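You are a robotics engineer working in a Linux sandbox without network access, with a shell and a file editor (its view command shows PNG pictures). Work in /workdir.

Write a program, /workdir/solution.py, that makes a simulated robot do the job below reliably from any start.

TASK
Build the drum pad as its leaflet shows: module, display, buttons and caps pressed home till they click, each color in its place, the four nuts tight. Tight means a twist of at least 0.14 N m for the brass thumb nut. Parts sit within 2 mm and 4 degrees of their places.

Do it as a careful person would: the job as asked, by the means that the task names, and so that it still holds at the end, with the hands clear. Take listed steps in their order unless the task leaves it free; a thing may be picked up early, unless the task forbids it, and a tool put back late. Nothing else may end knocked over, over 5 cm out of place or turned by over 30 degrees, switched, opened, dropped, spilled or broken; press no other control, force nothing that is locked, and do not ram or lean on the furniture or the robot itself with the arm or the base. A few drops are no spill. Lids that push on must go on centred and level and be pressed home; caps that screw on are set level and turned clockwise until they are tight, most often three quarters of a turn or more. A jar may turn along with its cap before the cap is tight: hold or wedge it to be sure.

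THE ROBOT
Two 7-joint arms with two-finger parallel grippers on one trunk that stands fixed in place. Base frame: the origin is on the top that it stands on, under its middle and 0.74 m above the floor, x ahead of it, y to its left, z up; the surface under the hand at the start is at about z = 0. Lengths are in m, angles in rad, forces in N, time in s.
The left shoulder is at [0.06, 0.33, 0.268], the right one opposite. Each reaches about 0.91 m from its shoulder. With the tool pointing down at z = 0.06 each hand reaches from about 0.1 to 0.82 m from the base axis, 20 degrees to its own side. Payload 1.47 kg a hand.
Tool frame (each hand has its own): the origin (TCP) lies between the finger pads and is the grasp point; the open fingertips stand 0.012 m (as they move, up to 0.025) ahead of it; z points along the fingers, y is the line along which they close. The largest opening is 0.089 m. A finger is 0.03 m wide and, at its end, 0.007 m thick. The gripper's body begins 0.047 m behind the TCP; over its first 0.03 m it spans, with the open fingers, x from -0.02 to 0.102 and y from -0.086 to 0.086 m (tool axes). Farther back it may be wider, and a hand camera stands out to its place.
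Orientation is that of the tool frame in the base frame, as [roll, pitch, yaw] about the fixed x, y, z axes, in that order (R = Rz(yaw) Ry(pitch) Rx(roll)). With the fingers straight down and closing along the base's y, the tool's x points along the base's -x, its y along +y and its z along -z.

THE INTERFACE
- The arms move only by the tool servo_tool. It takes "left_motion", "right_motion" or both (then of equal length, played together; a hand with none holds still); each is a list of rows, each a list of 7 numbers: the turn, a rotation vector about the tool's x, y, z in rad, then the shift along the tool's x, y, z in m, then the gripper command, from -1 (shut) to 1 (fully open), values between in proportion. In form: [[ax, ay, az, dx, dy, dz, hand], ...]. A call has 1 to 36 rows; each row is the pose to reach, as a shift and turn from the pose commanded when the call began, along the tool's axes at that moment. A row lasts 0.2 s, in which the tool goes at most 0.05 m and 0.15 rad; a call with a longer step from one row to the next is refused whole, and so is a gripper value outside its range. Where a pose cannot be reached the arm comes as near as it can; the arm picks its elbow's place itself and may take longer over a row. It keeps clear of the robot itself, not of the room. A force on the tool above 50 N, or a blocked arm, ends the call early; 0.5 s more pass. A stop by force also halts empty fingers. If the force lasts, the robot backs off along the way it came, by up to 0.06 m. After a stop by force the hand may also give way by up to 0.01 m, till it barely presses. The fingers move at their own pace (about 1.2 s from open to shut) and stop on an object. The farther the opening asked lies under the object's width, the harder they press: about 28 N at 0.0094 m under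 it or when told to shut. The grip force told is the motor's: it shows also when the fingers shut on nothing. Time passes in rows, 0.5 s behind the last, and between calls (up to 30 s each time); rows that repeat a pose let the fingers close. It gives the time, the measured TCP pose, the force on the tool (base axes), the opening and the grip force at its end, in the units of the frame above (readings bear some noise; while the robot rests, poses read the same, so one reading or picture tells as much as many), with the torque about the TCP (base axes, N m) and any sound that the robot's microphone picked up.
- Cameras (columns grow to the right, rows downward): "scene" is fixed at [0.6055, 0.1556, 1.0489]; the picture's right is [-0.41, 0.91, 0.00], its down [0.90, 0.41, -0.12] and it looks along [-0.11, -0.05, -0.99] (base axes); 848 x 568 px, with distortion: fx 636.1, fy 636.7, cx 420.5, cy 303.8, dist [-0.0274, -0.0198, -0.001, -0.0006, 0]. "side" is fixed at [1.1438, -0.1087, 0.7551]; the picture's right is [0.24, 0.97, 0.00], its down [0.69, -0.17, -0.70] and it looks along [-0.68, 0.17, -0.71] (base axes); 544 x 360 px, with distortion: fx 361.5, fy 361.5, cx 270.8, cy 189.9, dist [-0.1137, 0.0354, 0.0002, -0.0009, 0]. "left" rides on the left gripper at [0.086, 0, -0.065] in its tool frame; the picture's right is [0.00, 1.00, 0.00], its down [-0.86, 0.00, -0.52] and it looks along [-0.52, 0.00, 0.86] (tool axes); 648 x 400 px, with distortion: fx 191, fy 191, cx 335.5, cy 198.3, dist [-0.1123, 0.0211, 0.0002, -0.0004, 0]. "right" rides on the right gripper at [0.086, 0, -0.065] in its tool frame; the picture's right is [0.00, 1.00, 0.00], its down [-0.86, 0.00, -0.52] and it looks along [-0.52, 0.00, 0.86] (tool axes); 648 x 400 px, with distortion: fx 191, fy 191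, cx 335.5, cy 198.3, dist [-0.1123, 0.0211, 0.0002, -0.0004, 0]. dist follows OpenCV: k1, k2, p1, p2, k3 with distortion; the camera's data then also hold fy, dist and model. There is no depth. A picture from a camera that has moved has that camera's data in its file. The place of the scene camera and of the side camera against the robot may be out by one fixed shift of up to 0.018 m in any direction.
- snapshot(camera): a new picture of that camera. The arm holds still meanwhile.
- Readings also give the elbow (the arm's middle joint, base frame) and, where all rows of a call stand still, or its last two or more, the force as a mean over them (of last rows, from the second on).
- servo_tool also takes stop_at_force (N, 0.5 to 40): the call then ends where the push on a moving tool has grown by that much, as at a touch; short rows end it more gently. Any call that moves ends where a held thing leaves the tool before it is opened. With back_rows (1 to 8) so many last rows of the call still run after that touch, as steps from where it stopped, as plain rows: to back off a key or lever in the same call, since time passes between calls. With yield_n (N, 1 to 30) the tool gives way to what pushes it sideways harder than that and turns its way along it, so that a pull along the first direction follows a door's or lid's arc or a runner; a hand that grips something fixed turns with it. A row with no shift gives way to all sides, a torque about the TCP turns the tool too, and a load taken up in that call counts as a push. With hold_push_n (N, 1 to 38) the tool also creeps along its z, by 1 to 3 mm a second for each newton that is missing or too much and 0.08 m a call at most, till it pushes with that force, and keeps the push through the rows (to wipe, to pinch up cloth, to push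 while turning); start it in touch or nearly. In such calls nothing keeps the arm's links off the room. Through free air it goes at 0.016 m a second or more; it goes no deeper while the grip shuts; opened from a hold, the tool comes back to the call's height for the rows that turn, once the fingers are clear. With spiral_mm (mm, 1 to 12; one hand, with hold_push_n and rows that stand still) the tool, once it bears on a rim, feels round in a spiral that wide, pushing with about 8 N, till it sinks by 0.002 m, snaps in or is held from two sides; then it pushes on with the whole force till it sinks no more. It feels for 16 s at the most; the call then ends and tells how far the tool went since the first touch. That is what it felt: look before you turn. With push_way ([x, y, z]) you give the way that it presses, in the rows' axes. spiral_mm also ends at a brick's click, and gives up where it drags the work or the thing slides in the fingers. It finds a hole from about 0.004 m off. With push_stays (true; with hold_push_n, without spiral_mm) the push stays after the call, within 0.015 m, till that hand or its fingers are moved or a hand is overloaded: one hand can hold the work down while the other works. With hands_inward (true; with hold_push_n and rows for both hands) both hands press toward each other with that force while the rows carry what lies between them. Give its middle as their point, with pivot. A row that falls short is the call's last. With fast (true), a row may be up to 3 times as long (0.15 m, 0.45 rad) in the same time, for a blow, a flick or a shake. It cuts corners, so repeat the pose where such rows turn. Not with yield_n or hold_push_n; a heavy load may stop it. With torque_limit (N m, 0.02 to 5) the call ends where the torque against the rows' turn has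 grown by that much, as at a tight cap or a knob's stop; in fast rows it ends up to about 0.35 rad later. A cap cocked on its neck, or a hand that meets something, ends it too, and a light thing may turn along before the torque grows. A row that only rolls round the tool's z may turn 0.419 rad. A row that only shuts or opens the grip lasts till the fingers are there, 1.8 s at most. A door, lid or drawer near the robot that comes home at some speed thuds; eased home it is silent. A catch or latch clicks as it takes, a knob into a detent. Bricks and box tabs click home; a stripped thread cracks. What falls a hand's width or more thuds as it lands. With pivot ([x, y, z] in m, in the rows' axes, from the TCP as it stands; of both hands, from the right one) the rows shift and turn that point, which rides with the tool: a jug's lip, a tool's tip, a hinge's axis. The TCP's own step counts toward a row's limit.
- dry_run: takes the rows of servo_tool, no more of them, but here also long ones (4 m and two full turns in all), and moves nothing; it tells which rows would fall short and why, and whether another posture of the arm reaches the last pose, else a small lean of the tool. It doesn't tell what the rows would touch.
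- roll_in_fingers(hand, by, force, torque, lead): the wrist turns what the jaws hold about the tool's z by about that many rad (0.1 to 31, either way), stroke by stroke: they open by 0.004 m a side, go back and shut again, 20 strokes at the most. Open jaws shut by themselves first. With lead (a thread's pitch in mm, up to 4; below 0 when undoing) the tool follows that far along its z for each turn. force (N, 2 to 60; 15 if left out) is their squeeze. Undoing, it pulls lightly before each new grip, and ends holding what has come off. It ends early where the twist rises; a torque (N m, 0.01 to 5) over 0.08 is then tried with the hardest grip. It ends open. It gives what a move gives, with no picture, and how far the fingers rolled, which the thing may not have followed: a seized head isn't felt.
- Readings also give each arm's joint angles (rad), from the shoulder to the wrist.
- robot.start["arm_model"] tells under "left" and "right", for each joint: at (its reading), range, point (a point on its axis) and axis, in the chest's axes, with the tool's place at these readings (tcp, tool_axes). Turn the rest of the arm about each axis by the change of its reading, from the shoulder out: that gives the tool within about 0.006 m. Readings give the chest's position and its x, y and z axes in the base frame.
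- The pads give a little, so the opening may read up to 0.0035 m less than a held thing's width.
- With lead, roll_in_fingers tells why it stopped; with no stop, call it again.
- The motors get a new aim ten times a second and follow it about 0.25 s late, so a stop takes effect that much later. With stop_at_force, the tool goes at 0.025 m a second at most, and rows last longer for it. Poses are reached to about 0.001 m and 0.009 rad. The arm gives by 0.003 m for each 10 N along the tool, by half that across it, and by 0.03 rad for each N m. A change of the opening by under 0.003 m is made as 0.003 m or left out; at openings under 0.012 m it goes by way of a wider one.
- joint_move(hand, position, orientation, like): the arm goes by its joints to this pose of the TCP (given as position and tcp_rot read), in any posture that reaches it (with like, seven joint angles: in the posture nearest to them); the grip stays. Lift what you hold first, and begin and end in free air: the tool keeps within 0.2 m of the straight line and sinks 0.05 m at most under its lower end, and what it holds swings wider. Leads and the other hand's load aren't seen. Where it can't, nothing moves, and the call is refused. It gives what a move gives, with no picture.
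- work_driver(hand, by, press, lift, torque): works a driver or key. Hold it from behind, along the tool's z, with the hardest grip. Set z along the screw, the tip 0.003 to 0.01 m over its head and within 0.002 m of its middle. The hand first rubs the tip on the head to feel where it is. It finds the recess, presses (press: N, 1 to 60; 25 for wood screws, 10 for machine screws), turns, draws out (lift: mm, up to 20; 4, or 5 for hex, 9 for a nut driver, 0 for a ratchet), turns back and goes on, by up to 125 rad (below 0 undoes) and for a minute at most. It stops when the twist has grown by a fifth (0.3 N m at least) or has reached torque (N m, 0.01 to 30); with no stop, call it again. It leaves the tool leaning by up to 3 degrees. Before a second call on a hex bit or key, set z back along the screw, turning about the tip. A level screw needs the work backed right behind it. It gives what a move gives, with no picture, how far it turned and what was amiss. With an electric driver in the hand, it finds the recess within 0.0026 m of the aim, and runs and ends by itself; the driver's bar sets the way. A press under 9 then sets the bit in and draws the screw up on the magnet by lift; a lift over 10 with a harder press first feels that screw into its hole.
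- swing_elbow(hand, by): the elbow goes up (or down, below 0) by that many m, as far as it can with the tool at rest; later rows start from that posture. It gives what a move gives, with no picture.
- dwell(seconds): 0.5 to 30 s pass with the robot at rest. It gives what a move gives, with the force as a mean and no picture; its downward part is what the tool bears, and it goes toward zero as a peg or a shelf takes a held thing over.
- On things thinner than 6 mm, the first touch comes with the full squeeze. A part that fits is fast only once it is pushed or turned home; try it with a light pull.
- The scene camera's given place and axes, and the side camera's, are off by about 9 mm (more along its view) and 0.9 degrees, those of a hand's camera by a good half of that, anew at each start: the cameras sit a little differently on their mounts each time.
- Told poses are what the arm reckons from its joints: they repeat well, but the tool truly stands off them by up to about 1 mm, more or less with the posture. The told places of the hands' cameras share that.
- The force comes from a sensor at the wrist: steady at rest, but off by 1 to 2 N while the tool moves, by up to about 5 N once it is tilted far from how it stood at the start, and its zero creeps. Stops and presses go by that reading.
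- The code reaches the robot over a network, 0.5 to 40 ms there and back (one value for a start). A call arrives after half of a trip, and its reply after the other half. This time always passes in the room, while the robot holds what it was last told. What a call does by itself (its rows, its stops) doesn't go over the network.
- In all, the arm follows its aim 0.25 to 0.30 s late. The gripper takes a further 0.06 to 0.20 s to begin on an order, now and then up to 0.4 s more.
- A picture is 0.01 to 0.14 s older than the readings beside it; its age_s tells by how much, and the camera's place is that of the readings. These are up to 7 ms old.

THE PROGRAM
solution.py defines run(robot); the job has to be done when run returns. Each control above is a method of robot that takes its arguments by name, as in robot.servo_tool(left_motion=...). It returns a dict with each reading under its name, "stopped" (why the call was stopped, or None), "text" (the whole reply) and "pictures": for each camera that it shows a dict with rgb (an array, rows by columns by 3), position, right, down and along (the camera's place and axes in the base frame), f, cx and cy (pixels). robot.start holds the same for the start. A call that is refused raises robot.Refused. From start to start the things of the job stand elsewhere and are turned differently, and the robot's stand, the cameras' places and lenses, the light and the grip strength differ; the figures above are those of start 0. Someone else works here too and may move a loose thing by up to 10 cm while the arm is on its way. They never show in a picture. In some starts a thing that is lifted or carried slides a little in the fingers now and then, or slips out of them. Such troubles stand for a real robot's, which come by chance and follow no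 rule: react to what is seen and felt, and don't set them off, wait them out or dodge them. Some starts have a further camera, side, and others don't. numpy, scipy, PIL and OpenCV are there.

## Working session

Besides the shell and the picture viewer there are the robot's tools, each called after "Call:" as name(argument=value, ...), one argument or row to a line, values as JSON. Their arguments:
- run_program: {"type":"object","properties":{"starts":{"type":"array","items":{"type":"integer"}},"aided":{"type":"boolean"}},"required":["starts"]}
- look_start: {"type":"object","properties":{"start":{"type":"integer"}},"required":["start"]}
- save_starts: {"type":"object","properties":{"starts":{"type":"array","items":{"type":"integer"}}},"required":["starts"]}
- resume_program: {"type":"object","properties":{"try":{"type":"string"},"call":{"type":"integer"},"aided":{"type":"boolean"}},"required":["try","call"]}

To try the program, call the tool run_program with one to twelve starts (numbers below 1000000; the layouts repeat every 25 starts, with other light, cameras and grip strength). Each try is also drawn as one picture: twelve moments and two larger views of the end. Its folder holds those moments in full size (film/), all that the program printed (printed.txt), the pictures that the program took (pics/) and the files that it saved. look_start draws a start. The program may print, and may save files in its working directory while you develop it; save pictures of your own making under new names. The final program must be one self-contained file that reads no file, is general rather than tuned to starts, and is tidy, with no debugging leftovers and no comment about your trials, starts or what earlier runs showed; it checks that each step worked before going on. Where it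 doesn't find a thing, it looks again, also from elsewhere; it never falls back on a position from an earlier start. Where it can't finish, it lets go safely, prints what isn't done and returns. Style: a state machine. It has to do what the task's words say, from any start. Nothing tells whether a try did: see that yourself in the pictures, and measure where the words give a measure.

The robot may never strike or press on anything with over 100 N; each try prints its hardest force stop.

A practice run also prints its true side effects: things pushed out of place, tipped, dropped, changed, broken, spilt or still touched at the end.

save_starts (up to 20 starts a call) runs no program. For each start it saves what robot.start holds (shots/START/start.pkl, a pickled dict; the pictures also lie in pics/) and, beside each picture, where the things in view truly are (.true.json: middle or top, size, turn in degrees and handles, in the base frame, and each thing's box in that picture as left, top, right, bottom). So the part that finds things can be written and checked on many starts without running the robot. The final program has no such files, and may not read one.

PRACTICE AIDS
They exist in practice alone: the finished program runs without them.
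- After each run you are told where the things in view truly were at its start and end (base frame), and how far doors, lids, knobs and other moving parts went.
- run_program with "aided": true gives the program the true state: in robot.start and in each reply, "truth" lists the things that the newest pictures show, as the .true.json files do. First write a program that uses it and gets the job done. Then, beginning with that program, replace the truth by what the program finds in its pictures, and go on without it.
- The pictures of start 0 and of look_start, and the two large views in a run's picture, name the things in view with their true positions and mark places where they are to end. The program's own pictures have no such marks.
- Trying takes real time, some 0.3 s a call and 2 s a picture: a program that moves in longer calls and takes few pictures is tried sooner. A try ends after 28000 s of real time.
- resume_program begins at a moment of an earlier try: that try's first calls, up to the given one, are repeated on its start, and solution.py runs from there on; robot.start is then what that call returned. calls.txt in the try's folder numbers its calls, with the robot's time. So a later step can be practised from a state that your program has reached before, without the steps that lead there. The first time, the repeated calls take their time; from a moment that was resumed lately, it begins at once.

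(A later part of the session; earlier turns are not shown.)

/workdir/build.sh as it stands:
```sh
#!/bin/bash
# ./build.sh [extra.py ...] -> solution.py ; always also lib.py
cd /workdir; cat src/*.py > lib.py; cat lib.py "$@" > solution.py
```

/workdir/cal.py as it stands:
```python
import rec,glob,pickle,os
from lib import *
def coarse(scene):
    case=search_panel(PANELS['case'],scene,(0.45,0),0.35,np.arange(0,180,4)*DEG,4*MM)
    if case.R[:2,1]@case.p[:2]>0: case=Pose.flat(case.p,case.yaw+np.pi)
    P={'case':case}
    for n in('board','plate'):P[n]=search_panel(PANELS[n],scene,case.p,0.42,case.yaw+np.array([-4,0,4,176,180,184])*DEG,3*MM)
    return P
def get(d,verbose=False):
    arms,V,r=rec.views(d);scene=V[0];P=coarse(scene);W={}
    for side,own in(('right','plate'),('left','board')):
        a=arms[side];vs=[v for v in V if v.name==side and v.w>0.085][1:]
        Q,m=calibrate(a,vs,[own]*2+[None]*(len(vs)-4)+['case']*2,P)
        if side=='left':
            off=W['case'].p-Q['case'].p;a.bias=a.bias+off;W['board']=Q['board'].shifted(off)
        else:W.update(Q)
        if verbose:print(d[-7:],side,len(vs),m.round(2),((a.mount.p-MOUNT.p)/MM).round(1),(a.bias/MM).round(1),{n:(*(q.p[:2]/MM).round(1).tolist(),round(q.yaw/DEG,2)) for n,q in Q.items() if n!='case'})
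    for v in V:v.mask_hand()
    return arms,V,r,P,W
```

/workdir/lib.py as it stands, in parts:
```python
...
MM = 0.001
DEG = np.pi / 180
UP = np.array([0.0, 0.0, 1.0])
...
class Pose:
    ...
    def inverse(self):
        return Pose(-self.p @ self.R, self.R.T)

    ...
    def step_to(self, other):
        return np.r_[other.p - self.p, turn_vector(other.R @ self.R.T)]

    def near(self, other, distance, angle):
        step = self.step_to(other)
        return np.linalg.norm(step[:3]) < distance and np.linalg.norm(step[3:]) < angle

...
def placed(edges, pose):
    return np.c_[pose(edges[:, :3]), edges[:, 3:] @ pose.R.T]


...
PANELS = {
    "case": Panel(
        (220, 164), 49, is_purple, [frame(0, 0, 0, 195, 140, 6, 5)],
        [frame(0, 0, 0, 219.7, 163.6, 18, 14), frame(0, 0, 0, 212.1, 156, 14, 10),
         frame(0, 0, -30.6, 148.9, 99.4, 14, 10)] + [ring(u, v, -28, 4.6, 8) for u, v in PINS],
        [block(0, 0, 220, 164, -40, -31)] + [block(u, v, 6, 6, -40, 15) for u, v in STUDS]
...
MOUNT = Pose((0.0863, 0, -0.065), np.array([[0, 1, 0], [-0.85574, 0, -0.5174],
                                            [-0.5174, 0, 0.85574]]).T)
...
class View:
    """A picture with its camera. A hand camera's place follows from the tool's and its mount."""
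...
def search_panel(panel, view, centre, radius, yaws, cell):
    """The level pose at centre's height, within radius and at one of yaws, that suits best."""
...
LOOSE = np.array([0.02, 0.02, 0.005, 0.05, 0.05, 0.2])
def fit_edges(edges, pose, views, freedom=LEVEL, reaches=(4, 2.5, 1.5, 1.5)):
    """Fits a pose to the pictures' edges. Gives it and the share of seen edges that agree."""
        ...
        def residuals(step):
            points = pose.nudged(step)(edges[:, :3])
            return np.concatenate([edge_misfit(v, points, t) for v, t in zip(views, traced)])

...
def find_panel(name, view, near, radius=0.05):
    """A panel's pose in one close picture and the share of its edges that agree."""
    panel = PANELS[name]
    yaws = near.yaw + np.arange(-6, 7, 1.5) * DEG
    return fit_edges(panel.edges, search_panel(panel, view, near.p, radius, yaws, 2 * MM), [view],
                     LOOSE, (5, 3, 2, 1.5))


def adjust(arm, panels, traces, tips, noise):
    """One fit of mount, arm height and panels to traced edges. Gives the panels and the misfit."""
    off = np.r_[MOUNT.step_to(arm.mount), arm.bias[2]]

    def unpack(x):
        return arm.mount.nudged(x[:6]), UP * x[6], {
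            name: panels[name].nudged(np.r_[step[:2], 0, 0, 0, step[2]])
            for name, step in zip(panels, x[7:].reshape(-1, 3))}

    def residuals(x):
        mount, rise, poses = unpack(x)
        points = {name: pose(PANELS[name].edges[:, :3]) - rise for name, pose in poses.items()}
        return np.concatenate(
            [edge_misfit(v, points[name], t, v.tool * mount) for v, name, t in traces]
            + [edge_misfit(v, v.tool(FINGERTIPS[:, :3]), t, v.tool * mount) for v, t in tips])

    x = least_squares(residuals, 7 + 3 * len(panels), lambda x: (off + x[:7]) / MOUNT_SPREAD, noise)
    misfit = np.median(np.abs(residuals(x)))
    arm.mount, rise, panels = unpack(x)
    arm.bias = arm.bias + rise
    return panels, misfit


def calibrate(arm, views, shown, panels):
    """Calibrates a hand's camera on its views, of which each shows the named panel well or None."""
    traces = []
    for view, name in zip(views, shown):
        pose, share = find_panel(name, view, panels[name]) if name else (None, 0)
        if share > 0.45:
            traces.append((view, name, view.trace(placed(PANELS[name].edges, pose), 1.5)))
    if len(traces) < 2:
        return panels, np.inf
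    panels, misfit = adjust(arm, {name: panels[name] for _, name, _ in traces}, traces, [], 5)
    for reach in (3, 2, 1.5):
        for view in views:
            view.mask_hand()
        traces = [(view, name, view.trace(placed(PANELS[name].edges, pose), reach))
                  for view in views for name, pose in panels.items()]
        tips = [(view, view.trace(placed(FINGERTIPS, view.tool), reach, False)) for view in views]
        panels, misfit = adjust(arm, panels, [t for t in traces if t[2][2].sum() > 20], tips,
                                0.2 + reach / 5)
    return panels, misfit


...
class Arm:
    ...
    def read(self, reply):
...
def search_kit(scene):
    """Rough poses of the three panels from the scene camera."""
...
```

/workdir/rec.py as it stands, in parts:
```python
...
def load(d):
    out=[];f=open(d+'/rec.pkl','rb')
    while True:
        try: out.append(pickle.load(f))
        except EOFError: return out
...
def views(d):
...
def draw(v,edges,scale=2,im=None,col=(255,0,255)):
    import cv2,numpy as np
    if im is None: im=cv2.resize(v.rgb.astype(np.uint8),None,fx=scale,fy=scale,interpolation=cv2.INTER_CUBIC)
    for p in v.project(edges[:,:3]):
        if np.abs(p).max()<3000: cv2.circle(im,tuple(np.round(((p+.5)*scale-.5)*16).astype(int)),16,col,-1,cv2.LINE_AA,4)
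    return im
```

```bash
cd /workdir && cut -c1-200 runs/015_start25/out.txt | sed -n 1,28p; cat rec.py; cat ds.py
```

```text
STATE #0 0.0 survey the board wall 0
     #1 2.9 r servo n11 [ 304.4 -444.3  359.8] w88.9 F [-0.1, -0.1, -0.1] Tz 0.0  
     #2 5.7 l servo n11 [305.  444.3 360.1] w88.9 F [0.0, 0.1, 0.0] Tz 0.01  
     #3 look scene
  fit_edges n80 share 0.55 [ 1.95  2.5   0.   -0.    0.    0.77]
     #4 10.9 r servo n7 [ 597.6 -202.6  134.7] w88.9 F [-0.3, 0.0, 0.2] Tz 0.01  
     #5 look right
     #6 13.7 r servo n10 [ 610.8 -282.7  135.1] w88.9 F [0.0, 0.0, -0.2] Tz 0.01  
     #7 look right
     #8 15.4 r servo n5 [ 753.4 -158.5  123.1] w88.9 F [-0.2, -0.2, -0.1] Tz -0.01  
     #9 look right
     #10 16.9 r servo n3 [657.6 -56.8 144.3] w88.9 F [-0.3, -0.1, -0.2] Tz 0.0  
     #11 17.8 r swing n0 [657.6 -56.8 144.3] w88.9 F [-0.1, -0.2, 0.2] Tz 0.0 {'hand': 'right', 'by': 0.3} {'right hand out of reach, approached as far as the arm can': 'row 1'}
     #12 look right
     #13 19.3 r servo n3 [554.7  41.2 144.3] w88.9 F [-0.2, -0.2, 0.2] Tz 0.0  
     #14 20.2 r swing n0 [555.   41.  144.2] w88.9 F [-0.2, 0.0, 0.2] Tz 0.0 {'hand': 'right', 'by': 0.3} {'right hand out of reach, approached as far as the arm can': 'row 1'}
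     #15 look right
     #16 21.9 r servo n4 [450.2 -96.1 134.3] w88.9 F [0.0, -0.1, -0.1] Tz 0.01  
     #17 look right
     #18 24.0 r servo n7 [407.2 -35.6 134.3] w88.9 F [0.0, -0.3, 0.0] Tz 0.01  
     #19 look right
  fit_edges n212 share 0.92 [-1.58  2.44 -7.21  0.78  0.49  0.35]
  fit_edges n212 share 0.91 [ 1.2  -2.51 -7.12 -0.96  0.54  0.3 ]
  fit_edges n184 share 0.54 [ 0.39 -0.56 -3.33 -0.87  1.36  0.17]
  fit_edges n184 share 0.56 [-0.97  2.54 -3.08  0.18  0.45  0.21]
     #20 26.8 r servo n8 [ 304.1 -444.2  359.7] w88.9 F [0.2, 0.0, -0.1] Tz 0.01  
     #21 27.8 r servo n2 [ 304.3 -444.2  359.8] w88.9 F [0.2, 0.0, -0.2] Tz 0.01  
     #22 28.6 r servo n1 [ 305.3 -444.3  357.8] w88.9 F [-0.2, 0.1, 0.1] Tz 0.01  
import pickle
def load(d):
    out=[];f=open(d+'/rec.pkl','rb')
    while True:
        try: out.append(pickle.load(f))
        except EOFError: return out
def things(o):
    T=o.get('truth',[]);return T['things'] if isinstance(T,dict) else T
def views(d):
    import lib
    r=load(d)
    class Rb: start=r[0][2]
    arms={s:lib.Arm(Rb,s) for s in('left','right')};V=[]
    for k,(name,kw,o) in enumerate(r):
        if isinstance(o,tuple):continue
        if 'left_position' in o:
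            for a in arms.values():a.read(o)
        if name=='snapshot':
            c=kw['camera'];v=lib.View(o['pictures'][c],arms.get(c));v.name=c;v.call=k;v.truth=things(o);v.w=arms[c].opening if c in arms else None;V.append(v)
    return arms,V,r
def draw(v,edges,scale=2,im=None,col=(255,0,255)):
    import cv2,numpy as np
    if im is None: im=cv2.resize(v.rgb.astype(np.uint8),None,fx=scale,fy=scale,interpolation=cv2.INTER_CUBIC)
    for p in v.project(edges[:,:3]):
        if np.abs(p).max()<3000: cv2.circle(im,tuple(np.round(((p+.5)*scale-.5)*16).astype(int)),16,col,-1,cv2.LINE_AA,4)
    return im
# cached dataset: calibrated views + merged truth
from cal import *
import vis,sys
RUNS=sorted(glob.glob('runs/014*'))
def scene_fix(scene,P,W):
    E=np.vstack([placed(PANELS[n].edges,W['case'].inverse()*W[n]) for n in W])
    A=np.array([W[n].p for n in W]);B=np.array([P[n].p for n in W]);a=A[:,0]+1j*A[:,1];b=B[:,0]+1j*B[:,1];k=np.vdot(a-a.mean(),b-b.mean())
    T=Pose.flat(P['case'].p,W['case'].yaw+np.angle(k))
    T,sh=fit_edges(E,T,[scene],np.array([.03,.03,.03,.03,.03,.1]),(8,6,4,3,2,1.5,1.5));scene.told=W['case']*T.inverse()*scene.told
def load(d):
    c='v/cache_'+os.path.basename(d)+'.pkl'
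    if not os.path.exists(c):
        arms,V,r,P,W=get(d);scene_fix(V[0],P,W)
        pickle.dump(({s:(a.mount.p,a.mount.R,a.bias) for s,a in arms.items()},(V[0].told.p,V[0].told.R),{n:(w.p,w.R) for n,w in W.items()}),open(c,'wb'))
    A,S,W=pickle.load(open(c,'rb'));arms,V,r=rec.views(d)
    for s,a in arms.items():a.mount=Pose(*A[s][:2]);a.bias=A[s][2]
    V[0].told=Pose(*S)
    for v in V:v.mask_hand()
    T=[]
    for v in V:
        for t in v.truth:
            if t['size'][0]<0.08 and t['size'][1]<0.08 and not any(np.linalg.norm(np.subtract(t['centre'],k['centre']))<0.012 and t['name']==k['name'] for k in T):T.append(t)
    return arms,V,{n:Pose(*w) for n,w in W.items()},T
def crop(v,x,half=0.03,n=160,up=None):
    c=v.camera;z=unit(x-c.p);a=unit(np.cross(c.R[:,1],z));b=np.cross(z,a);t=np.linspace(-half,half,n)
    P=x+t[None,:,None]*a+t[:,None,None]*b;m=v.project(P).astype(np.float32)
    return cv2.remap(v.rgb,m[...,0],m[...,1],cv2.INTER_CUBIC).clip(0,255).astype(np.uint8),(lambda Q:(lambda q:np.stack([q@a,q@b],-1))((Q-c.p)*(np.linalg.norm(x-c.p)/((Q-c.p)@z))[...,None]+c.p-x)/(2*half)*(n-1)+(n-1)/2)
```

```bash
cd /workdir && python - <<'E'
import re
s=open('rec.py').read()
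s=s.replace("""        try: out.append(pickle.load(f))
        except EOFError: return out""","""        try: out.append(pickle.load(f))
        except Exception: return out
def pic(p):
    import cv2
    p=dict(p)
    if p['rgb'].ndim<3: p['rgb']=cv2.imdecode(p['rgb'],1)
    return p""")
s=s.replace("def views(d):","def views(d,upto=10**9,first=0):").replace("        if isinstance(o,tuple):continue","        if isinstance(o,tuple) or k>upto:continue").replace("if name=='snapshot':","if name=='snapshot' and k>=first:").replace("lib.View(o['pictures'][c],","lib.View(pic(o['pictures'][c]),")
open('rec.py','w').write(s)
E
cat > t12.py <<'E'
from lib import *
import rec,sys
np.set_printoptions(suppress=True,linewidth=200,precision=3)
arms,V,r=rec.views('runs/015_start25',38)
st=r[0][2]
print(st['pictures']['right'].keys())
for v in V:
    if v.arm:
        m=v.reading.inverse()*v.told
        print(v.call,v.name,MOUNT.step_to(m)*[1000,1000,1000,57.3,57.3,57.3],r[v.call][2]['pictures'][v.name].get('age_s'))
scene=V[0];rough=search_kit(scene)
print({k:(p.p,p.yaw/DEG) for k,p in rough.items()})
print([(t['name'],t['centre'],t['yaw']) for t in scene.truth[:3]])
ims=[]
for v in V:
    if v.call in (17,19,36,38):
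        pose,sh=find_panel('case',v,rough['case']);print(v.call,pose.p,pose.yaw/DEG,sh)
        ims.append(rec.draw(v,placed(PANELS['case'].edges,pose),1.4))
cv2.imwrite('v/a.png',np.vstack([np.hstack(ims[:2]),np.hstack(ims[2:])])[...,::-1])
E
OMP_NUM_THREADS=1 python t12.py
```

```text
dict_keys(['position', 'right', 'down', 'along', 'f', 'cx', 'cy', 'fy', 'dist', 'model', 'age_s', 'rgb'])
5 right [ 0.61  -0.572 -0.701 -0.064  0.014 -0.049] 0.025
7 right [ 0.066  0.351 -0.386  0.051 -0.012 -0.037] 0.039
9 right [ 0.454  0.179 -1.155 -0.065  0.011 -0.109] 0.03
12 right [ 0.269  0.588 -0.925  0.023 -0.087 -0.081] 0.031
15 right [ 0.38   0.347 -0.927  0.092 -0.113 -0.091] 0.031
17 right [ 0.196  0.721 -0.501  0.028  0.012 -0.092] 0.029
19 right [ 0.636  0.129 -0.526 -0.032 -0.018 -0.079] 0.043
25 left [-0.351 -0.158  0.542  0.017 -0.025 -0.063] 0.045
28 left [-0.161  0.366  0.427 -0.062  0.086 -0.067] 0.047
30 left [-0.26   0.001  0.541 -0.012 -0.048 -0.053] 0.028
32 left [-0.406 -0.205  0.27  -0.107 -0.02  -0.123] 0.043
34 left [-0.203 -0.114  0.872 -0.076 -0.064 -0.154] 0.031
36 left [ 0.118 -0.233  0.659 -0.083 -0.057 -0.083] 0.019
38 left [-0.206  0.314  0.569 -0.056  0.087 -0.103] 0.023
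{'case': (array([ 0.418, -0.012,  0.049]), np.float64(136.0)), 'board': (array([0.187, 0.165, 0.025]), np.float64(136.0)), 'plate': (array([ 0.619, -0.24 ,  0.027]), np.float64(136.0))}
[('encoder board', [0.193, 0.158, 0.045], 135.0), ('face plate', [0.619, -0.244, 0.025], 135.0), ('controller module', [0.569, 0.014, 0.016], -129.0)]
17 [ 0.414 -0.027  0.046] 134.66709125282682 0.535031847133758
19 [ 0.419 -0.009  0.046] 134.7109857200259 0.5617977528089888
36 [ 0.424 -0.014  0.051] 135.17149479945022 0.927536231884058
38 [ 0.424 -0.021  0.052] 135.4428040272888 0.9166666666666666
```

View /workdir/v/a.png

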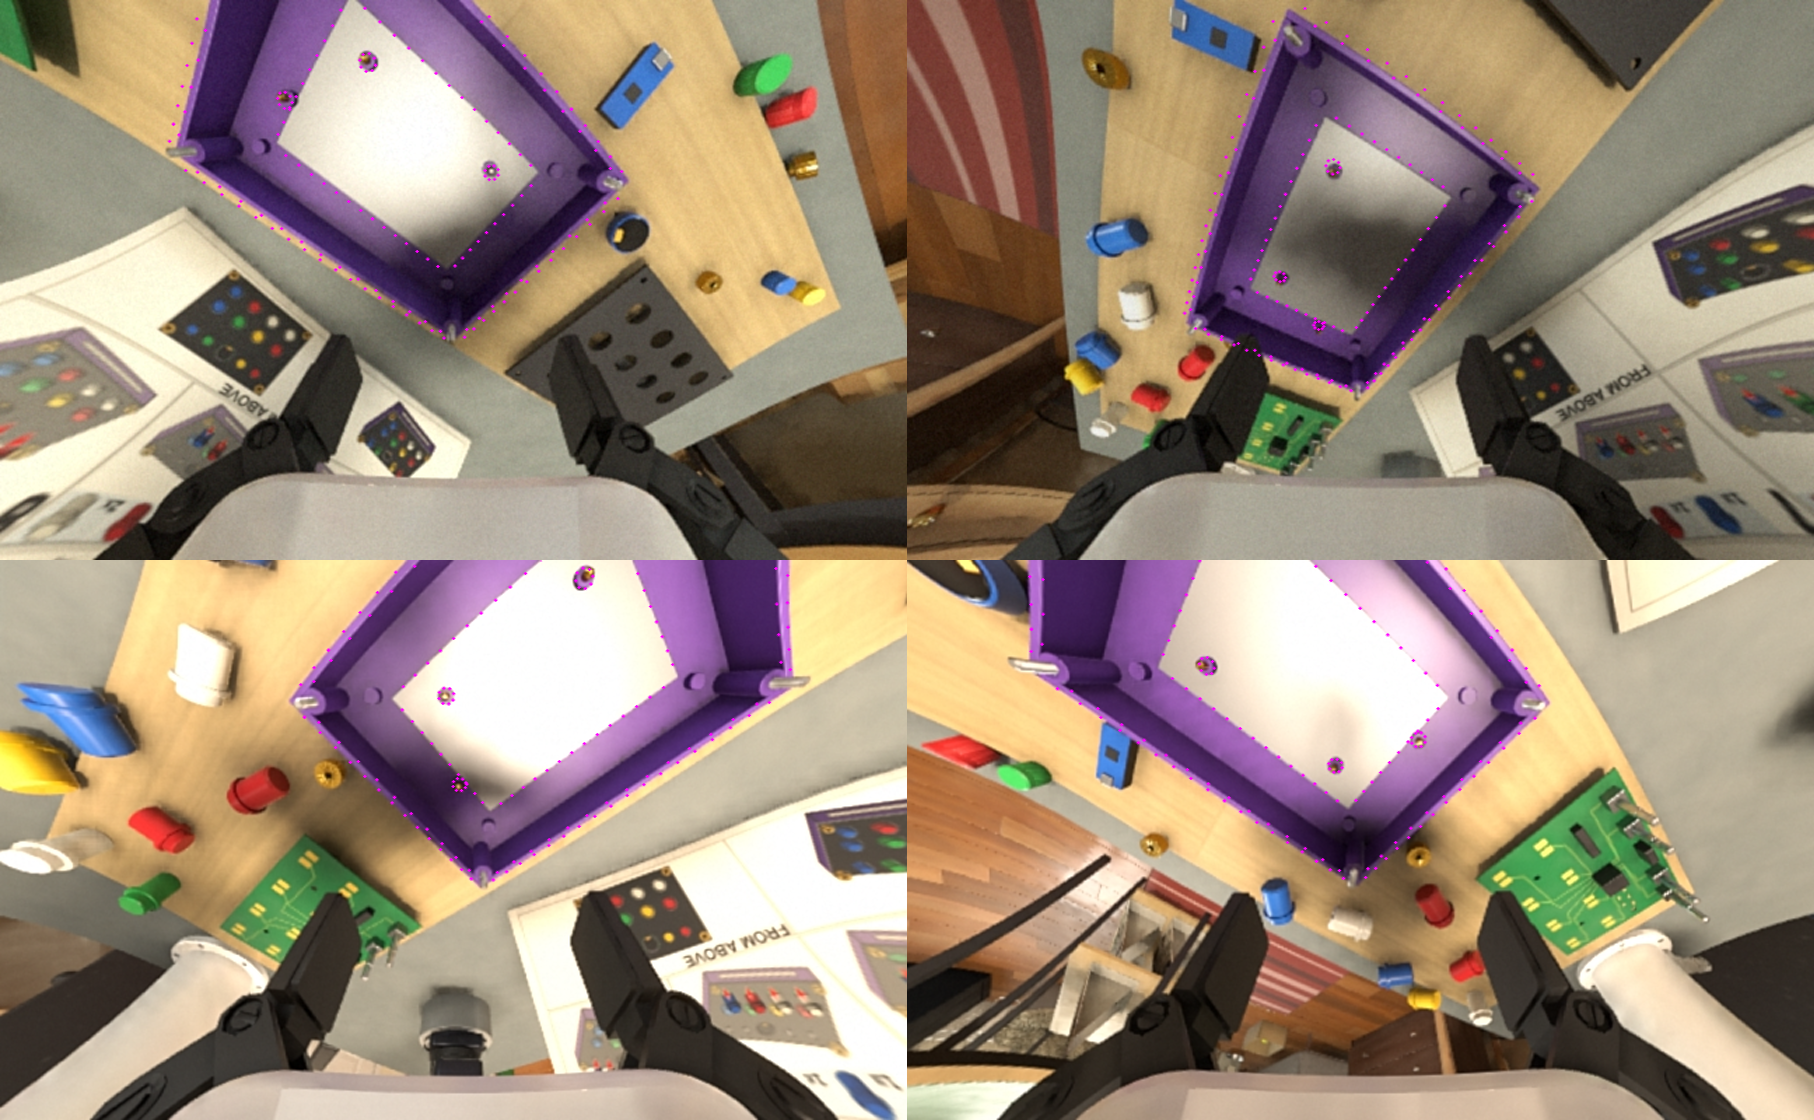

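```bash
cd /workdir && cat > t12.py <<'E'
from lib import *
import rec,sys
np.set_printoptions(suppress=True,linewidth=200,precision=2)
arms,V,r=rec.views('runs/015_start25',260)
st=r[0][2]
for s,a in arms.items():
    a.read(st);v=View(rec.pic(st['pictures'][s]),a);print(s,(a.reading*MOUNT).step_to(v.told)*[1000,1000,1000,57.3,57.3,57.3], st['pictures'][s]['position'],st['pictures'][s]['right'])
for v in V:
    if v.arm:
        p=r[v.call-1]
        print(v.call,v.name,(v.reading*MOUNT).step_to(v.told)*[1000,1000,1000,57.3,57.3,57.3],p[0],p[1].get('fast'),len(p[1].get(v.name+'_motion',[])),v.reading.p)
E
OMP_NUM_THREADS=1 python t12.py
```

```text
left [-0.4   0.06 -0.3  -0.02  0.06  0.1 ] [0.3  0.37 0.35] [-0.  1.  0.]
right [ 0.6  -0.31  0.5  -0.09  0.07  0.08] [ 0.34 -0.49  0.35] [-0.  1. -0.]
5 right [ 0.8  -0.26  0.7  -0.04  0.05  0.05] servo_tool True 7 [ 0.6  -0.2   0.13]
7 right [ 0.36  0.    0.39 -0.    0.05  0.04] servo_tool True 10 [ 0.61 -0.28  0.14]
9 right [ 0.21 -0.1   1.23 -0.08 -0.05  0.09] servo_tool True 5 [ 0.75 -0.16  0.12]
12 right [ 0.55 -0.33  0.93 -0.03  0.08  0.08] swing_elbow None 0 [ 0.66 -0.06  0.14]
15 right [ 0.51  0.04  0.93 -0.02  0.14  0.09] swing_elbow None 0 [0.56 0.04 0.14]
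17 right [0.73 0.14 0.5  0.01 0.03 0.09] servo_tool True 4 [ 0.45 -0.1   0.13]
19 right [ 0.58 -0.28  0.53 -0.03  0.03  0.08] servo_tool True 7 [ 0.41 -0.04  0.13]
25 left [-0.38  0.04 -0.54  0.01  0.03  0.06] swing_elbow None 0 [0.15 0.15 0.14]
28 left [-0.22  0.33 -0.43 -0.04  0.1   0.07] swing_elbow None 0 [0.21 0.2  0.13]
30 left [-0.26  0.   -0.54 -0.01  0.05  0.05] servo_tool True 9 [0.33 0.36 0.15]
32 left [-0.29  0.35 -0.27 -0.09  0.06  0.12] servo_tool True 3 [0.35 0.27 0.15]
34 left [-0.11  0.21 -0.87 -0.03  0.09  0.15] servo_tool True 3 [0.46 0.17 0.15]
36 left [ 0.09  0.25 -0.66 -0.09  0.05  0.08] servo_tool True 4 [0.33 0.02 0.14]
38 left [-0.3   0.23 -0.57 -0.08  0.06  0.1 ] servo_tool True 7 [0.38 0.07 0.13]
43 right [ 0.63  0.11  0.8  -0.03  0.08  0.06] servo_tool True 13 [ 0.41 -0.03  0.07]
47 right [ 0.53 -0.22  0.6   0.04  0.07  0.11] servo_tool None 1 [0.18 0.15 0.1 ]
56 right [ 0.52 -0.08  0.63  0.02  0.06  0.09] servo_tool True 13 [ 0.4  -0.03  0.07]
58 right [ 0.42 -0.48  0.63  0.01  0.04  0.07] servo_tool True 5 [0.18 0.14 0.1 ]
66 right [0.6  0.12 0.49 0.   0.1  0.11] servo_tool True 10 [ 0.41 -0.03  0.07]
68 right [ 0.67 -0.6   0.49 -0.02  0.08  0.05] servo_tool True 5 [0.18 0.14 0.1 ]
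74 right [ 0.42 -0.14  1.01 -0.07  0.03  0.07] servo_tool False 17 [ 0.41 -0.03  0.07]
85 right [ 0.45 -0.08  0.5   0.03  0.01  0.12] servo_tool True 4 [0.58 0.   0.1 ]
87 right [ 0.71 -0.01  0.7  -0.06  0.1   0.09] servo_tool True 7 [0.57 0.01 0.09]
95 right [ 0.77  0.13  0.54 -0.07  0.01  0.13] swing_elbow None 0 [0.59 0.01 0.1 ]
98 right [ 0.57  0.12  0.63 -0.04  0.12  0.03] swing_elbow None 0 [0.57 0.01 0.09]
108 right [ 0.79 -0.09  1.1  -0.01  0.01  0.12] servo_tool True 10 [0.59 0.02 0.1 ]
111 right [ 0.51 -0.09  0.76 -0.04  0.07  0.08] swing_elbow None 0 [0.57 0.01 0.09]
120 right [ 0.7  -0.21  0.7  -0.04  0.09  0.06] servo_tool True 19 [ 0.45 -0.07  0.11]
133 right [ 0.72 -0.15  0.47 -0.04  0.02  0.02] servo_tool None 1 [ 0.45 -0.07  0.11]
146 right [ 0.61 -0.4   0.51  0.    0.09  0.13] servo_tool None 1 [ 0.44 -0.07  0.1 ]
172 right [ 0.27 -0.09  0.65  0.01  0.07  0.06] servo_tool True 8 [ 0.61 -0.17  0.07]
174 right [ 0.37 -0.34  0.66 -0.07  0.04  0.1 ] servo_tool True 8 [ 0.6  -0.06  0.09]
179 left [-0.48  0.15 -0.5  -0.    0.01  0.1 ] swing_elbow None 0 [ 0.61 -0.05  0.1 ]
184 left [ 0.08  0.02 -0.9  -0.02  0.05  0.07] swing_elbow None 0 [ 0.6  -0.07  0.09]
190 left [-0.25  0.01 -0.64 -0.01  0.06  0.04] servo_tool True 6 [ 0.44 -0.07  0.11]
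204 right [ 0.37 -0.    0.8  -0.03  0.01  0.12] servo_tool True 9 [ 0.74 -0.18  0.12]
208 right [ 0.48  0.42  0.6  -0.02  0.06  0.14] servo_tool None 1 [ 0.66 -0.07  0.14]
211 right [ 0.47 -0.11  0.43 -0.05  0.06  0.1 ] swing_elbow None 0 [0.56 0.04 0.14]
213 right [ 0.53 -0.04  0.93 -0.01  0.03  0.1 ] servo_tool True 6 [ 0.61 -0.3   0.14]
215 right [ 1.01 -0.18  0.96  0.01  0.05  0.07] servo_tool True 3 [ 0.51 -0.19  0.14]
217 right [ 0.75 -0.23  0.54 -0.08  0.04  0.1 ] servo_tool True 3 [ 0.41 -0.09  0.14]
220 left [-0.02 -0.06 -0.64 -0.02  0.11  0.08] servo_tool True 4 [0.28 0.35 0.14]
222 left [-0.65  0.29 -0.63 -0.07 -0.01  0.09] servo_tool True 3 [0.37 0.25 0.14]
224 left [-0.35 -0.06 -0.47 -0.01  0.    0.1 ] servo_tool True 3 [0.47 0.15 0.14]
232 right [ 0.73 -0.09  1.1   0.01 -0.05  0.04] servo_tool True 9 [ 0.74 -0.17  0.12]
234 right [ 0.43 -0.04  0.9  -0.03  0.01  0.05] servo_tool True 3 [ 0.65 -0.07  0.14]
236 right [ 0.85 -0.63  0.77  0.02  0.05  0.06] servo_tool True 3 [0.56 0.04 0.14]
238 right [ 0.49 -0.1  -0.04  0.01  0.11  0.04] servo_tool True 6 [ 0.61 -0.3   0.14]
240 right [ 0.3  -0.53  0.54 -0.03  0.02  0.08] servo_tool True 3 [ 0.51 -0.19  0.14]
242 right [ 0.56 -0.29  0.74 -0.02  0.07  0.08] servo_tool True 3 [ 0.41 -0.09  0.14]
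245 left [ 0.03  0.16 -0.3  -0.01  0.01  0.08] servo_tool True 4 [0.27 0.37 0.14]
247 left [-0.2   0.22 -0.74 -0.09  0.09  0.07] servo_tool True 3 [0.38 0.27 0.14]
249 left [-0.27  0.35 -0.52 -0.01  0.08  0.09] servo_tool True 3 [0.48 0.16 0.15]
259 right [ 0.74 -0.43  0.97 -0.06  0.04  0.1 ] servo_tool True 9 [ 0.74 -0.17  0.12]
```

```bash
cd /workdir && cut -c1-230 runs/015_start25/out.txt | sed -n 261,335p | grep -v "look " ; python - <<'E'
import rec,numpy as np
r=rec.load('runs/015_start25')
for k in list(range(222,230))+list(range(247,256)):
    n,kw,o=r[k]
    if 'left_position' in o: print(k,n,o['left_position'],o['left_tcp_rot'],o['left_joint angles'],o['text'][:200] if 'reach' in o['text'] else '')
E
```

```text
STATE #184 310.2 take_part the blue module at (-54, 19) wall 739
     #185 312.7 l servo n2 [597.4 -62.4  87.3] w28.1 F [-0.2, 0.1, -0.1] Tz -0.02  
     #186 313.8 l swing n0 [597.5 -62.3  87.4] w28.1 F [-0.5, -0.1, -0.1] Tz 0.0 {'hand': 'left', 'by': 0.3} {'left hand out of reach, approached as far as the arm can': 'row 1'}
     #187 316.3 l servo n10 [597.5 -62.1  38.3] w28.1 F [-0.4, 0.3, 0.0] Tz 0.0 {'stop_at_force': 6} 
     #188 317.5 l servo n1 [597.4 -62.1  38.1] w20.1 F [-0.3, 0.1, 0.0] Tz -0.01  
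STATE #188 317.5 fit_part the blue module at (-54, 19) wall 748
     #189 319.5 l servo n6 [439.6 -73.1 108.7] w20.1 F [-0.3, -0.1, -0.2] Tz 0.0  
  fit_edges n306 share 0.33 [ 1.25  0.35 -0.   -0.   -0.    0.07]
  fit_edges n306 share 0.51 [ 0.25  1.51 -0.   -0.    0.   -0.41]
  held [ 1.57  0.04 22.13] [-0.27 -0.18  4.79] ERR [ 2.98  1.03 -0.01] tilt 0.5/0 yaw -0.96
   board ERR [  5.79  -2.07 -20.  ] tilt 0.0/0 yaw -0.21
     #191 320.6 l servo n1 [448.6 -73.8 108.8] w20.1 F [-0.5, -0.1, -0.4] Tz -0.01  
     #192 322.9 l servo n9 [448.8 -73.3  64.9] w20.1 F [-0.2, 0.1, -0.4] Tz -0.01 {'stop_at_force': 5} 
     #193 323.7 l servo n1 [448.4 -73.5  65.5] w20.1 F [-0.1, -0.1, -0.2] Tz 0.0  
     #194 324.5 l servo n1 [448.4 -73.5  65.5] w20.1 F [-0.2, -0.1, 0.0] Tz 0.0  
     #195 325.3 l servo n1 [449.3 -74.9  65. ] w20.1 F [-0.2, 0.0, -0.3] Tz 0.01  
     #196 326.1 l servo n1 [448.5 -73.6  65.2] w20.1 F [-0.4, -0.1, -0.2] Tz 0.01  
     #197 327.5 l servo n7 [448.6 -74.   62.8] w20.1 F [-0.2, -0.1, 0.4] Tz 0.01 {'stop_at_force': 5} {'stopped': 'stopped in row 4 (left hand): the force on the tool changed by as much', 'stopped in row 4 (left hand)': 'the force
     #198 335.7 l servo n3 [446.1 -70.3  54.3] w20.1 F [-0.7, 0.3, 1.5] Tz -0.02 {'hold_push_n': 30, 'spiral_mm': 3.5} {'stopped': 'stopped in row 3 (left hand): it sank and bears again, or is held from', 'the left tool went since
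  height 0.6 clicked True xy [-4.45 -0.68]
     #199 336.9 l servo n1 [446.3 -70.4  54.1] w28.5 F [-0.2, 0.1, 0.0] Tz -0.01  
STATE #199 336.9 press the blue module at (-54, 19) wall 824
STATE #199 336.9 search the slate display at (0, 52) wall 824
     #200 337.9 l servo n2 [446.4 -70.8  88.9] w28.5 F [-0.2, 0.1, -0.4] Tz -0.02  
     #201 341.0 l servo n12 [302.5 442.  359.5] w88.9 F [-0.6, 0.0, 0.1] Tz -0.02  
     #203 344.4 r servo n9 [ 742.3 -176.1  122.1] w88.9 F [0.5, -0.2, 0.0] Tz 0.0  
     #205 345.8 r servo n3 [653.6 -70.4 140.8] w88.9 F [0.2, 0.1, -0.1] Tz -0.01  
     #206 347.6 r servo n2 [653.7 -69.2 139.8] w88.9 F [0.2, 0.0, 0.2] Tz 0.01  
     #207 348.4 r servo n1 [655.  -69.4 144.2] w88.9 F [0.2, 0.0, 0.0] Tz 0.0  
     #209 349.7 r servo n3 [556.6  35.9 143.4] w88.9 F [0.2, -0.4, -0.2] Tz -0.02  
     #210 350.6 r swing n0 [556.8  35.6 143.9] w88.9 F [0.2, -0.1, -0.1] Tz 0.0 {'hand': 'right', 'by': 0.3} {'right hand out of reach, approached as far as the arm can': 'row 1'}
     #212 352.6 r servo n6 [ 610.7 -295.2  142.6] w88.9 F [0.3, 0.0, -0.1] Tz -0.01  
     #214 354.1 r servo n3 [ 511.1 -191.5  142.4] w88.9 F [0.6, 0.0, 0.1] Tz -0.01  
     #216 355.6 r servo n3 [414.6 -89.8 143.2] w88.9 F [0.2, 0.1, 0.0] Tz 0.0  
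     #218 357.8 r servo n7 [ 305.5 -445.8  357.1] w88.9 F [0.3, 0.1, -0.1] Tz -0.01  
     #219 359.3 l servo n4 [275.1 353.1 144.4] w88.9 F [-0.4, 0.1, 0.0] Tz 0.0  
     #221 360.7 l servo n3 [373.7 253.2 144.8] w88.9 F [-0.3, 0.0, -0.2] Tz -0.02  
     #223 362.1 l servo n3 [474.  146.5 144.1] w88.9 F [-0.2, 0.0, -0.1] Tz -0.01  
     #225 364.7 l servo n10 [142.6 425.6 106. ] w88.9 F [-0.4, -0.1, -0.1] Tz 0.01  {'left hand out of reach, approached as far as the arm can': "row 9 (row 9: the arm would meet the robot's body; short by 0.044 m an"}
     #226 365.7 l servo n2 [142.  426.1 106. ] w88.9 F [-0.4, 0.0, -0.1] Tz 0.0  
SETBACK the slate display at (0, 52) the left arm fell short
STATE #226 365.7 recover the slate display at (0, 52) wall 858
     #227 366.7 l servo n2 [142.  426.1 106. ] w88.9 F [-0.5, 0.0, -0.4] Tz 0.01  
     #228 367.5 l servo n1 [141.9 425.6 119.2] w88.9 F [-0.4, 0.5, -0.1] Tz -0.02  
     #229 369.7 l servo n8 [301.5 442.3 359.7] w88.9 F [-0.2, 0.3, 0.0] Tz 0.0  
STATE #229 369.7 search the slate display at (0, 52) wall 861
     #231 372.3 r servo n9 [ 742.7 -174.6  123.6] w88.9 F [0.4, 0.6, 0.5] Tz -0.05  
     #233 373.7 r servo n3 [654.1 -69.3 143.7] w88.9 F [0.2, -0.1, 0.1] Tz 0.0  
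     #235 375.1 r servo n3 [557.2  35.6 143.4] w88.9 F [0.2, 0.2, 0.3] Tz 0.0  
     #237 377.2 r servo n6 [ 611.1 -295.6  143.3] w88.9 F [0.2, 0.1, 0.1] Tz 0.0  
     #239 378.7 r servo n3 [ 511.1 -191.4  143.2] w88.9 F [0.1, 0.2, -0.1] Tz 0.0  
     #241 380.1 r servo n3 [414.6 -90.  143. ] w88.9 F [0.4, 0.1, 0.2] Tz 0.0  
     #243 382.2 r servo n7 [ 305.8 -445.6  357.3] w88.9 F [0.1, 0.1, 0.0] Tz 0.0  
     #244 383.7 l servo n4 [272.6 366.7 144.3] w88.9 F [-0.1, 0.0, 0.1] Tz 0.0  
     #246 385.8 l servo n3 [375.  267.5 144.8] w88.9 F [-0.2, -0.1, 0.1] Tz -0.02  
223 servo_tool [0.474, 0.1465, 0.1441] [-3.14, 0.005, -0.218] [0.164, 0.058, 0.257, 2.231, -0.021, 0.86, 0.216] 
225 servo_tool [0.1426, 0.4256, 0.106] [-3.141, -0.74, -1.147] [-0.757, -0.668, -0.84, 2.944, -0.045, 1.309, -2.44] clock: 364.7
left_position: [0.1426, 0.4256, 0.106]
left_tcp_rot: [-3.141, -0.74, -1.147]
left_ft_force: [-0.4, -0.1, -0.1]
left_ft_torque: [0.02, -0.02, 0.01]
left_gripper_width: 0.0889
left_finger_f
226 servo_tool [0.142, 0.4261, 0.106] [3.136, -0.736, -1.147] [-0.756, -0.667, -0.836, 2.943, -0.047, 1.309, -2.436] 
227 servo_tool [0.142, 0.4261, 0.106] [3.136, -0.736, -1.147] [-0.756, -0.667, -0.836, 2.943, -0.047, 1.309, -2.436] 
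228 servo_tool [0.1419, 0.4256, 0.1192] [3.136, -0.735, -1.147] [-0.789, -0.707, -0.787, 2.929, -0.033, 1.365, -2.421] 
229 servo_tool [0.3015, 0.4423, 0.3597] [3.142, -0.003, 0.438] [-0.817, -0.74, 0.236, 2.265, 0.159, 1.6, -0.199] 
248 servo_tool [0.4784, 0.161, 0.1452] [3.142, -0.006, -0.571] [-0.466, 0.066, 0.857, 2.246, -0.065, 0.85, -0.138] 
250 servo_tool [0.1812, 0.377, 0.1076] [-3.13, -0.599, -1.524] [-0.815, -0.742, -0.22, 3.039, 0.23, 1.312, -2.576] clock: 389.2
left_position: [0.1812, 0.377, 0.1076]
left_tcp_rot: [-3.13, -0.599, -1.524]
left_ft_force: [-0.7, -0.2, 0.0]
left_ft_torque: [0.05, -0.04, 0.04]
left_gripper_width: 0.0889
left_finger_fo
251 servo_tool [0.1807, 0.377, 0.1077] [3.14, -0.595, -1.522] [-0.812, -0.738, -0.211, 3.035, 0.227, 1.314, -2.567] 
252 servo_tool [0.1808, 0.3771, 0.1078] [-3.142, -0.594, -1.522] [-0.812, -0.738, -0.211, 3.035, 0.227, 1.314, -2.567] 
253 servo_tool [0.181, 0.377, 0.1089] [-3.142, -0.594, -1.522] [-0.812, -0.742, -0.211, 3.033, 0.227, 1.319, -2.566] clock: 392.8
left_position: [0.181, 0.377, 0.1089]
left_tcp_rot: [-3.142, -0.594, -1.522]
left_ft_force: [-0.6, 0.1, 0.1]
left_ft_torque: [0.01, -0.06, 0.03]
left_gripper_width: 0.0889
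left_finger_for
254 servo_tool [0.3021, 0.4413, 0.3498] [3.142, -0.007, 0.436] [-1.143, -0.831, 0.426, 2.288, 0.314, 1.628, -0.389] 
255 servo_tool [0.302, 0.4416, 0.3496] [3.14, -0.005, 0.434] [-1.143, -0.829, 0.426, 2.288, 0.312, 1.628, -0.391] 
```

```bash
cd /workdir && python - <<'E'
def sub(f,a,b,n=1):
    s=open(f).read();assert s.count(a)>=1,(f,a);open(f,'w').write(s.replace(a,b) if n==0 else s.replace(a,b,n))
sub('src/c_view.py','''    panel = PANELS[name]
    yaws = near.yaw + np.arange(-6, 7, 1.5) * DEG
    return fit_edges(panel.edges, search_panel(panel, view, near.p, radius, yaws, 2 * MM), [view],
                     LOOSE, (5, 3, 2, 1.5))
''','''    panel, fits = PANELS[name], []
    yaws = near.yaw + np.arange(-6, 7, 1.5) * DEG
    for rise in (0, -6 * MM, 6 * MM, -12 * MM, 12 * MM):
        rough = search_panel(panel, view, near.p + UP * rise, radius, yaws, 2 * MM)
        fits.append(fit_edges(panel.edges, rough, [view], LOOSE, (5, 3, 2, 1.5)))
        if fits[-1][1] > 0.8:
            break
    return max(fits, key=lambda fit: fit[1])
''')
sub('src/c_view.py',"        if share > 0.45:\n            traces","        if share > 0.65:\n            traces")
sub('src/c_view.py',"misfit = np.median(np.abs(residuals(x)))","misfit = np.percentile(np.abs(residuals(x)), 75)")
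E
./build.sh; cat > t12.py <<'E'
from lib import *
import lib,rec,sys,time
np.set_printoptions(suppress=True,linewidth=200,precision=2)
arms,V,r=rec.views('runs/015_start25',38)
scene=V[0];rough=search_kit(scene)
f0=lib.find_panel
def fp(*a):
    o=f0(*a);print(a[0],o[1],end='; ');return o
lib.find_panel=fp
for s,n in (('right','plate'),('left','board')):
    vs=[v for v in V if v.name==s];t=time.time()
    f,m=calibrate(arms[s],vs,[n]*2+[None]*3+['case']*2,rough)
    print(s,m,MOUNT.step_to(arms[s].mount)*[1000,1000,1000,57.3,57.3,57.3],arms[s].bias*1000,{k:(p.p*1000,p.yaw/DEG) for k,p in f.items()},time.time()-t)
E
OMP_NUM_THREADS=1 python t12.py; cat cal.py | head -50
```

```text
plate 0.9174757281553398; plate 0.9090909090909091; case 0.9177215189873418; case 0.8813559322033898; right 0.5155491719168845 [ 4.51  6.83 -7.59 -0.11  1.05 -0.19] [0.   0.   0.81] {'plate': (array([ 618.81, -244.05,   27.  ]), np.float64(135.01997489297293)), 'case': (array([420.93, -17.86,  49.  ]), np.float64(134.97394680691698))} 0.588294267654419
board 0.9881656804733728; board 0.9882352941176471; case 0.927536231884058; case 0.9166666666666666; left 0.45007218065710863 [-5.21  1.69  2.75 -0.42  0.45  0.24] [0.   0.   0.42] {'board': (array([192.99, 157.72,  25.  ]), np.float64(135.08134198712324)), 'case': (array([420.58, -17.31,  49.  ]), np.float64(135.03764514330615))} 0.4351785182952881
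import rec,glob,pickle,os
from lib import *
def coarse(scene):
    case=search_panel(PANELS['case'],scene,(0.45,0),0.35,np.arange(0,180,4)*DEG,4*MM)
    if case.R[:2,1]@case.p[:2]>0: case=Pose.flat(case.p,case.yaw+np.pi)
    P={'case':case}
    for n in('board','plate'):P[n]=search_panel(PANELS[n],scene,case.p,0.42,case.yaw+np.array([-4,0,4,176,180,184])*DEG,3*MM)
    return P
def get(d,verbose=False):
    arms,V,r=rec.views(d);scene=V[0];P=coarse(scene);W={}
    for side,own in(('right','plate'),('left','board')):
        a=arms[side];vs=[v for v in V if v.name==side and v.w>0.085][1:]
        Q,m=calibrate(a,vs,[own]*2+[None]*(len(vs)-4)+['case']*2,P)
        if side=='left':
            off=W['case'].p-Q['case'].p;a.bias=a.bias+off;W['board']=Q['board'].shifted(off)
        else:W.update(Q)
        if verbose:print(d[-7:],side,len(vs),m.round(2),((a.mount.p-MOUNT.p)/MM).round(1),(a.bias/MM).round(1),{n:(*(q.p[:2]/MM).round(1).tolist(),round(q.yaw/DEG,2)) for n,q in Q.items() if n!='case'})
    for v in V:v.mask_hand()
    return arms,V,r,P,W
```

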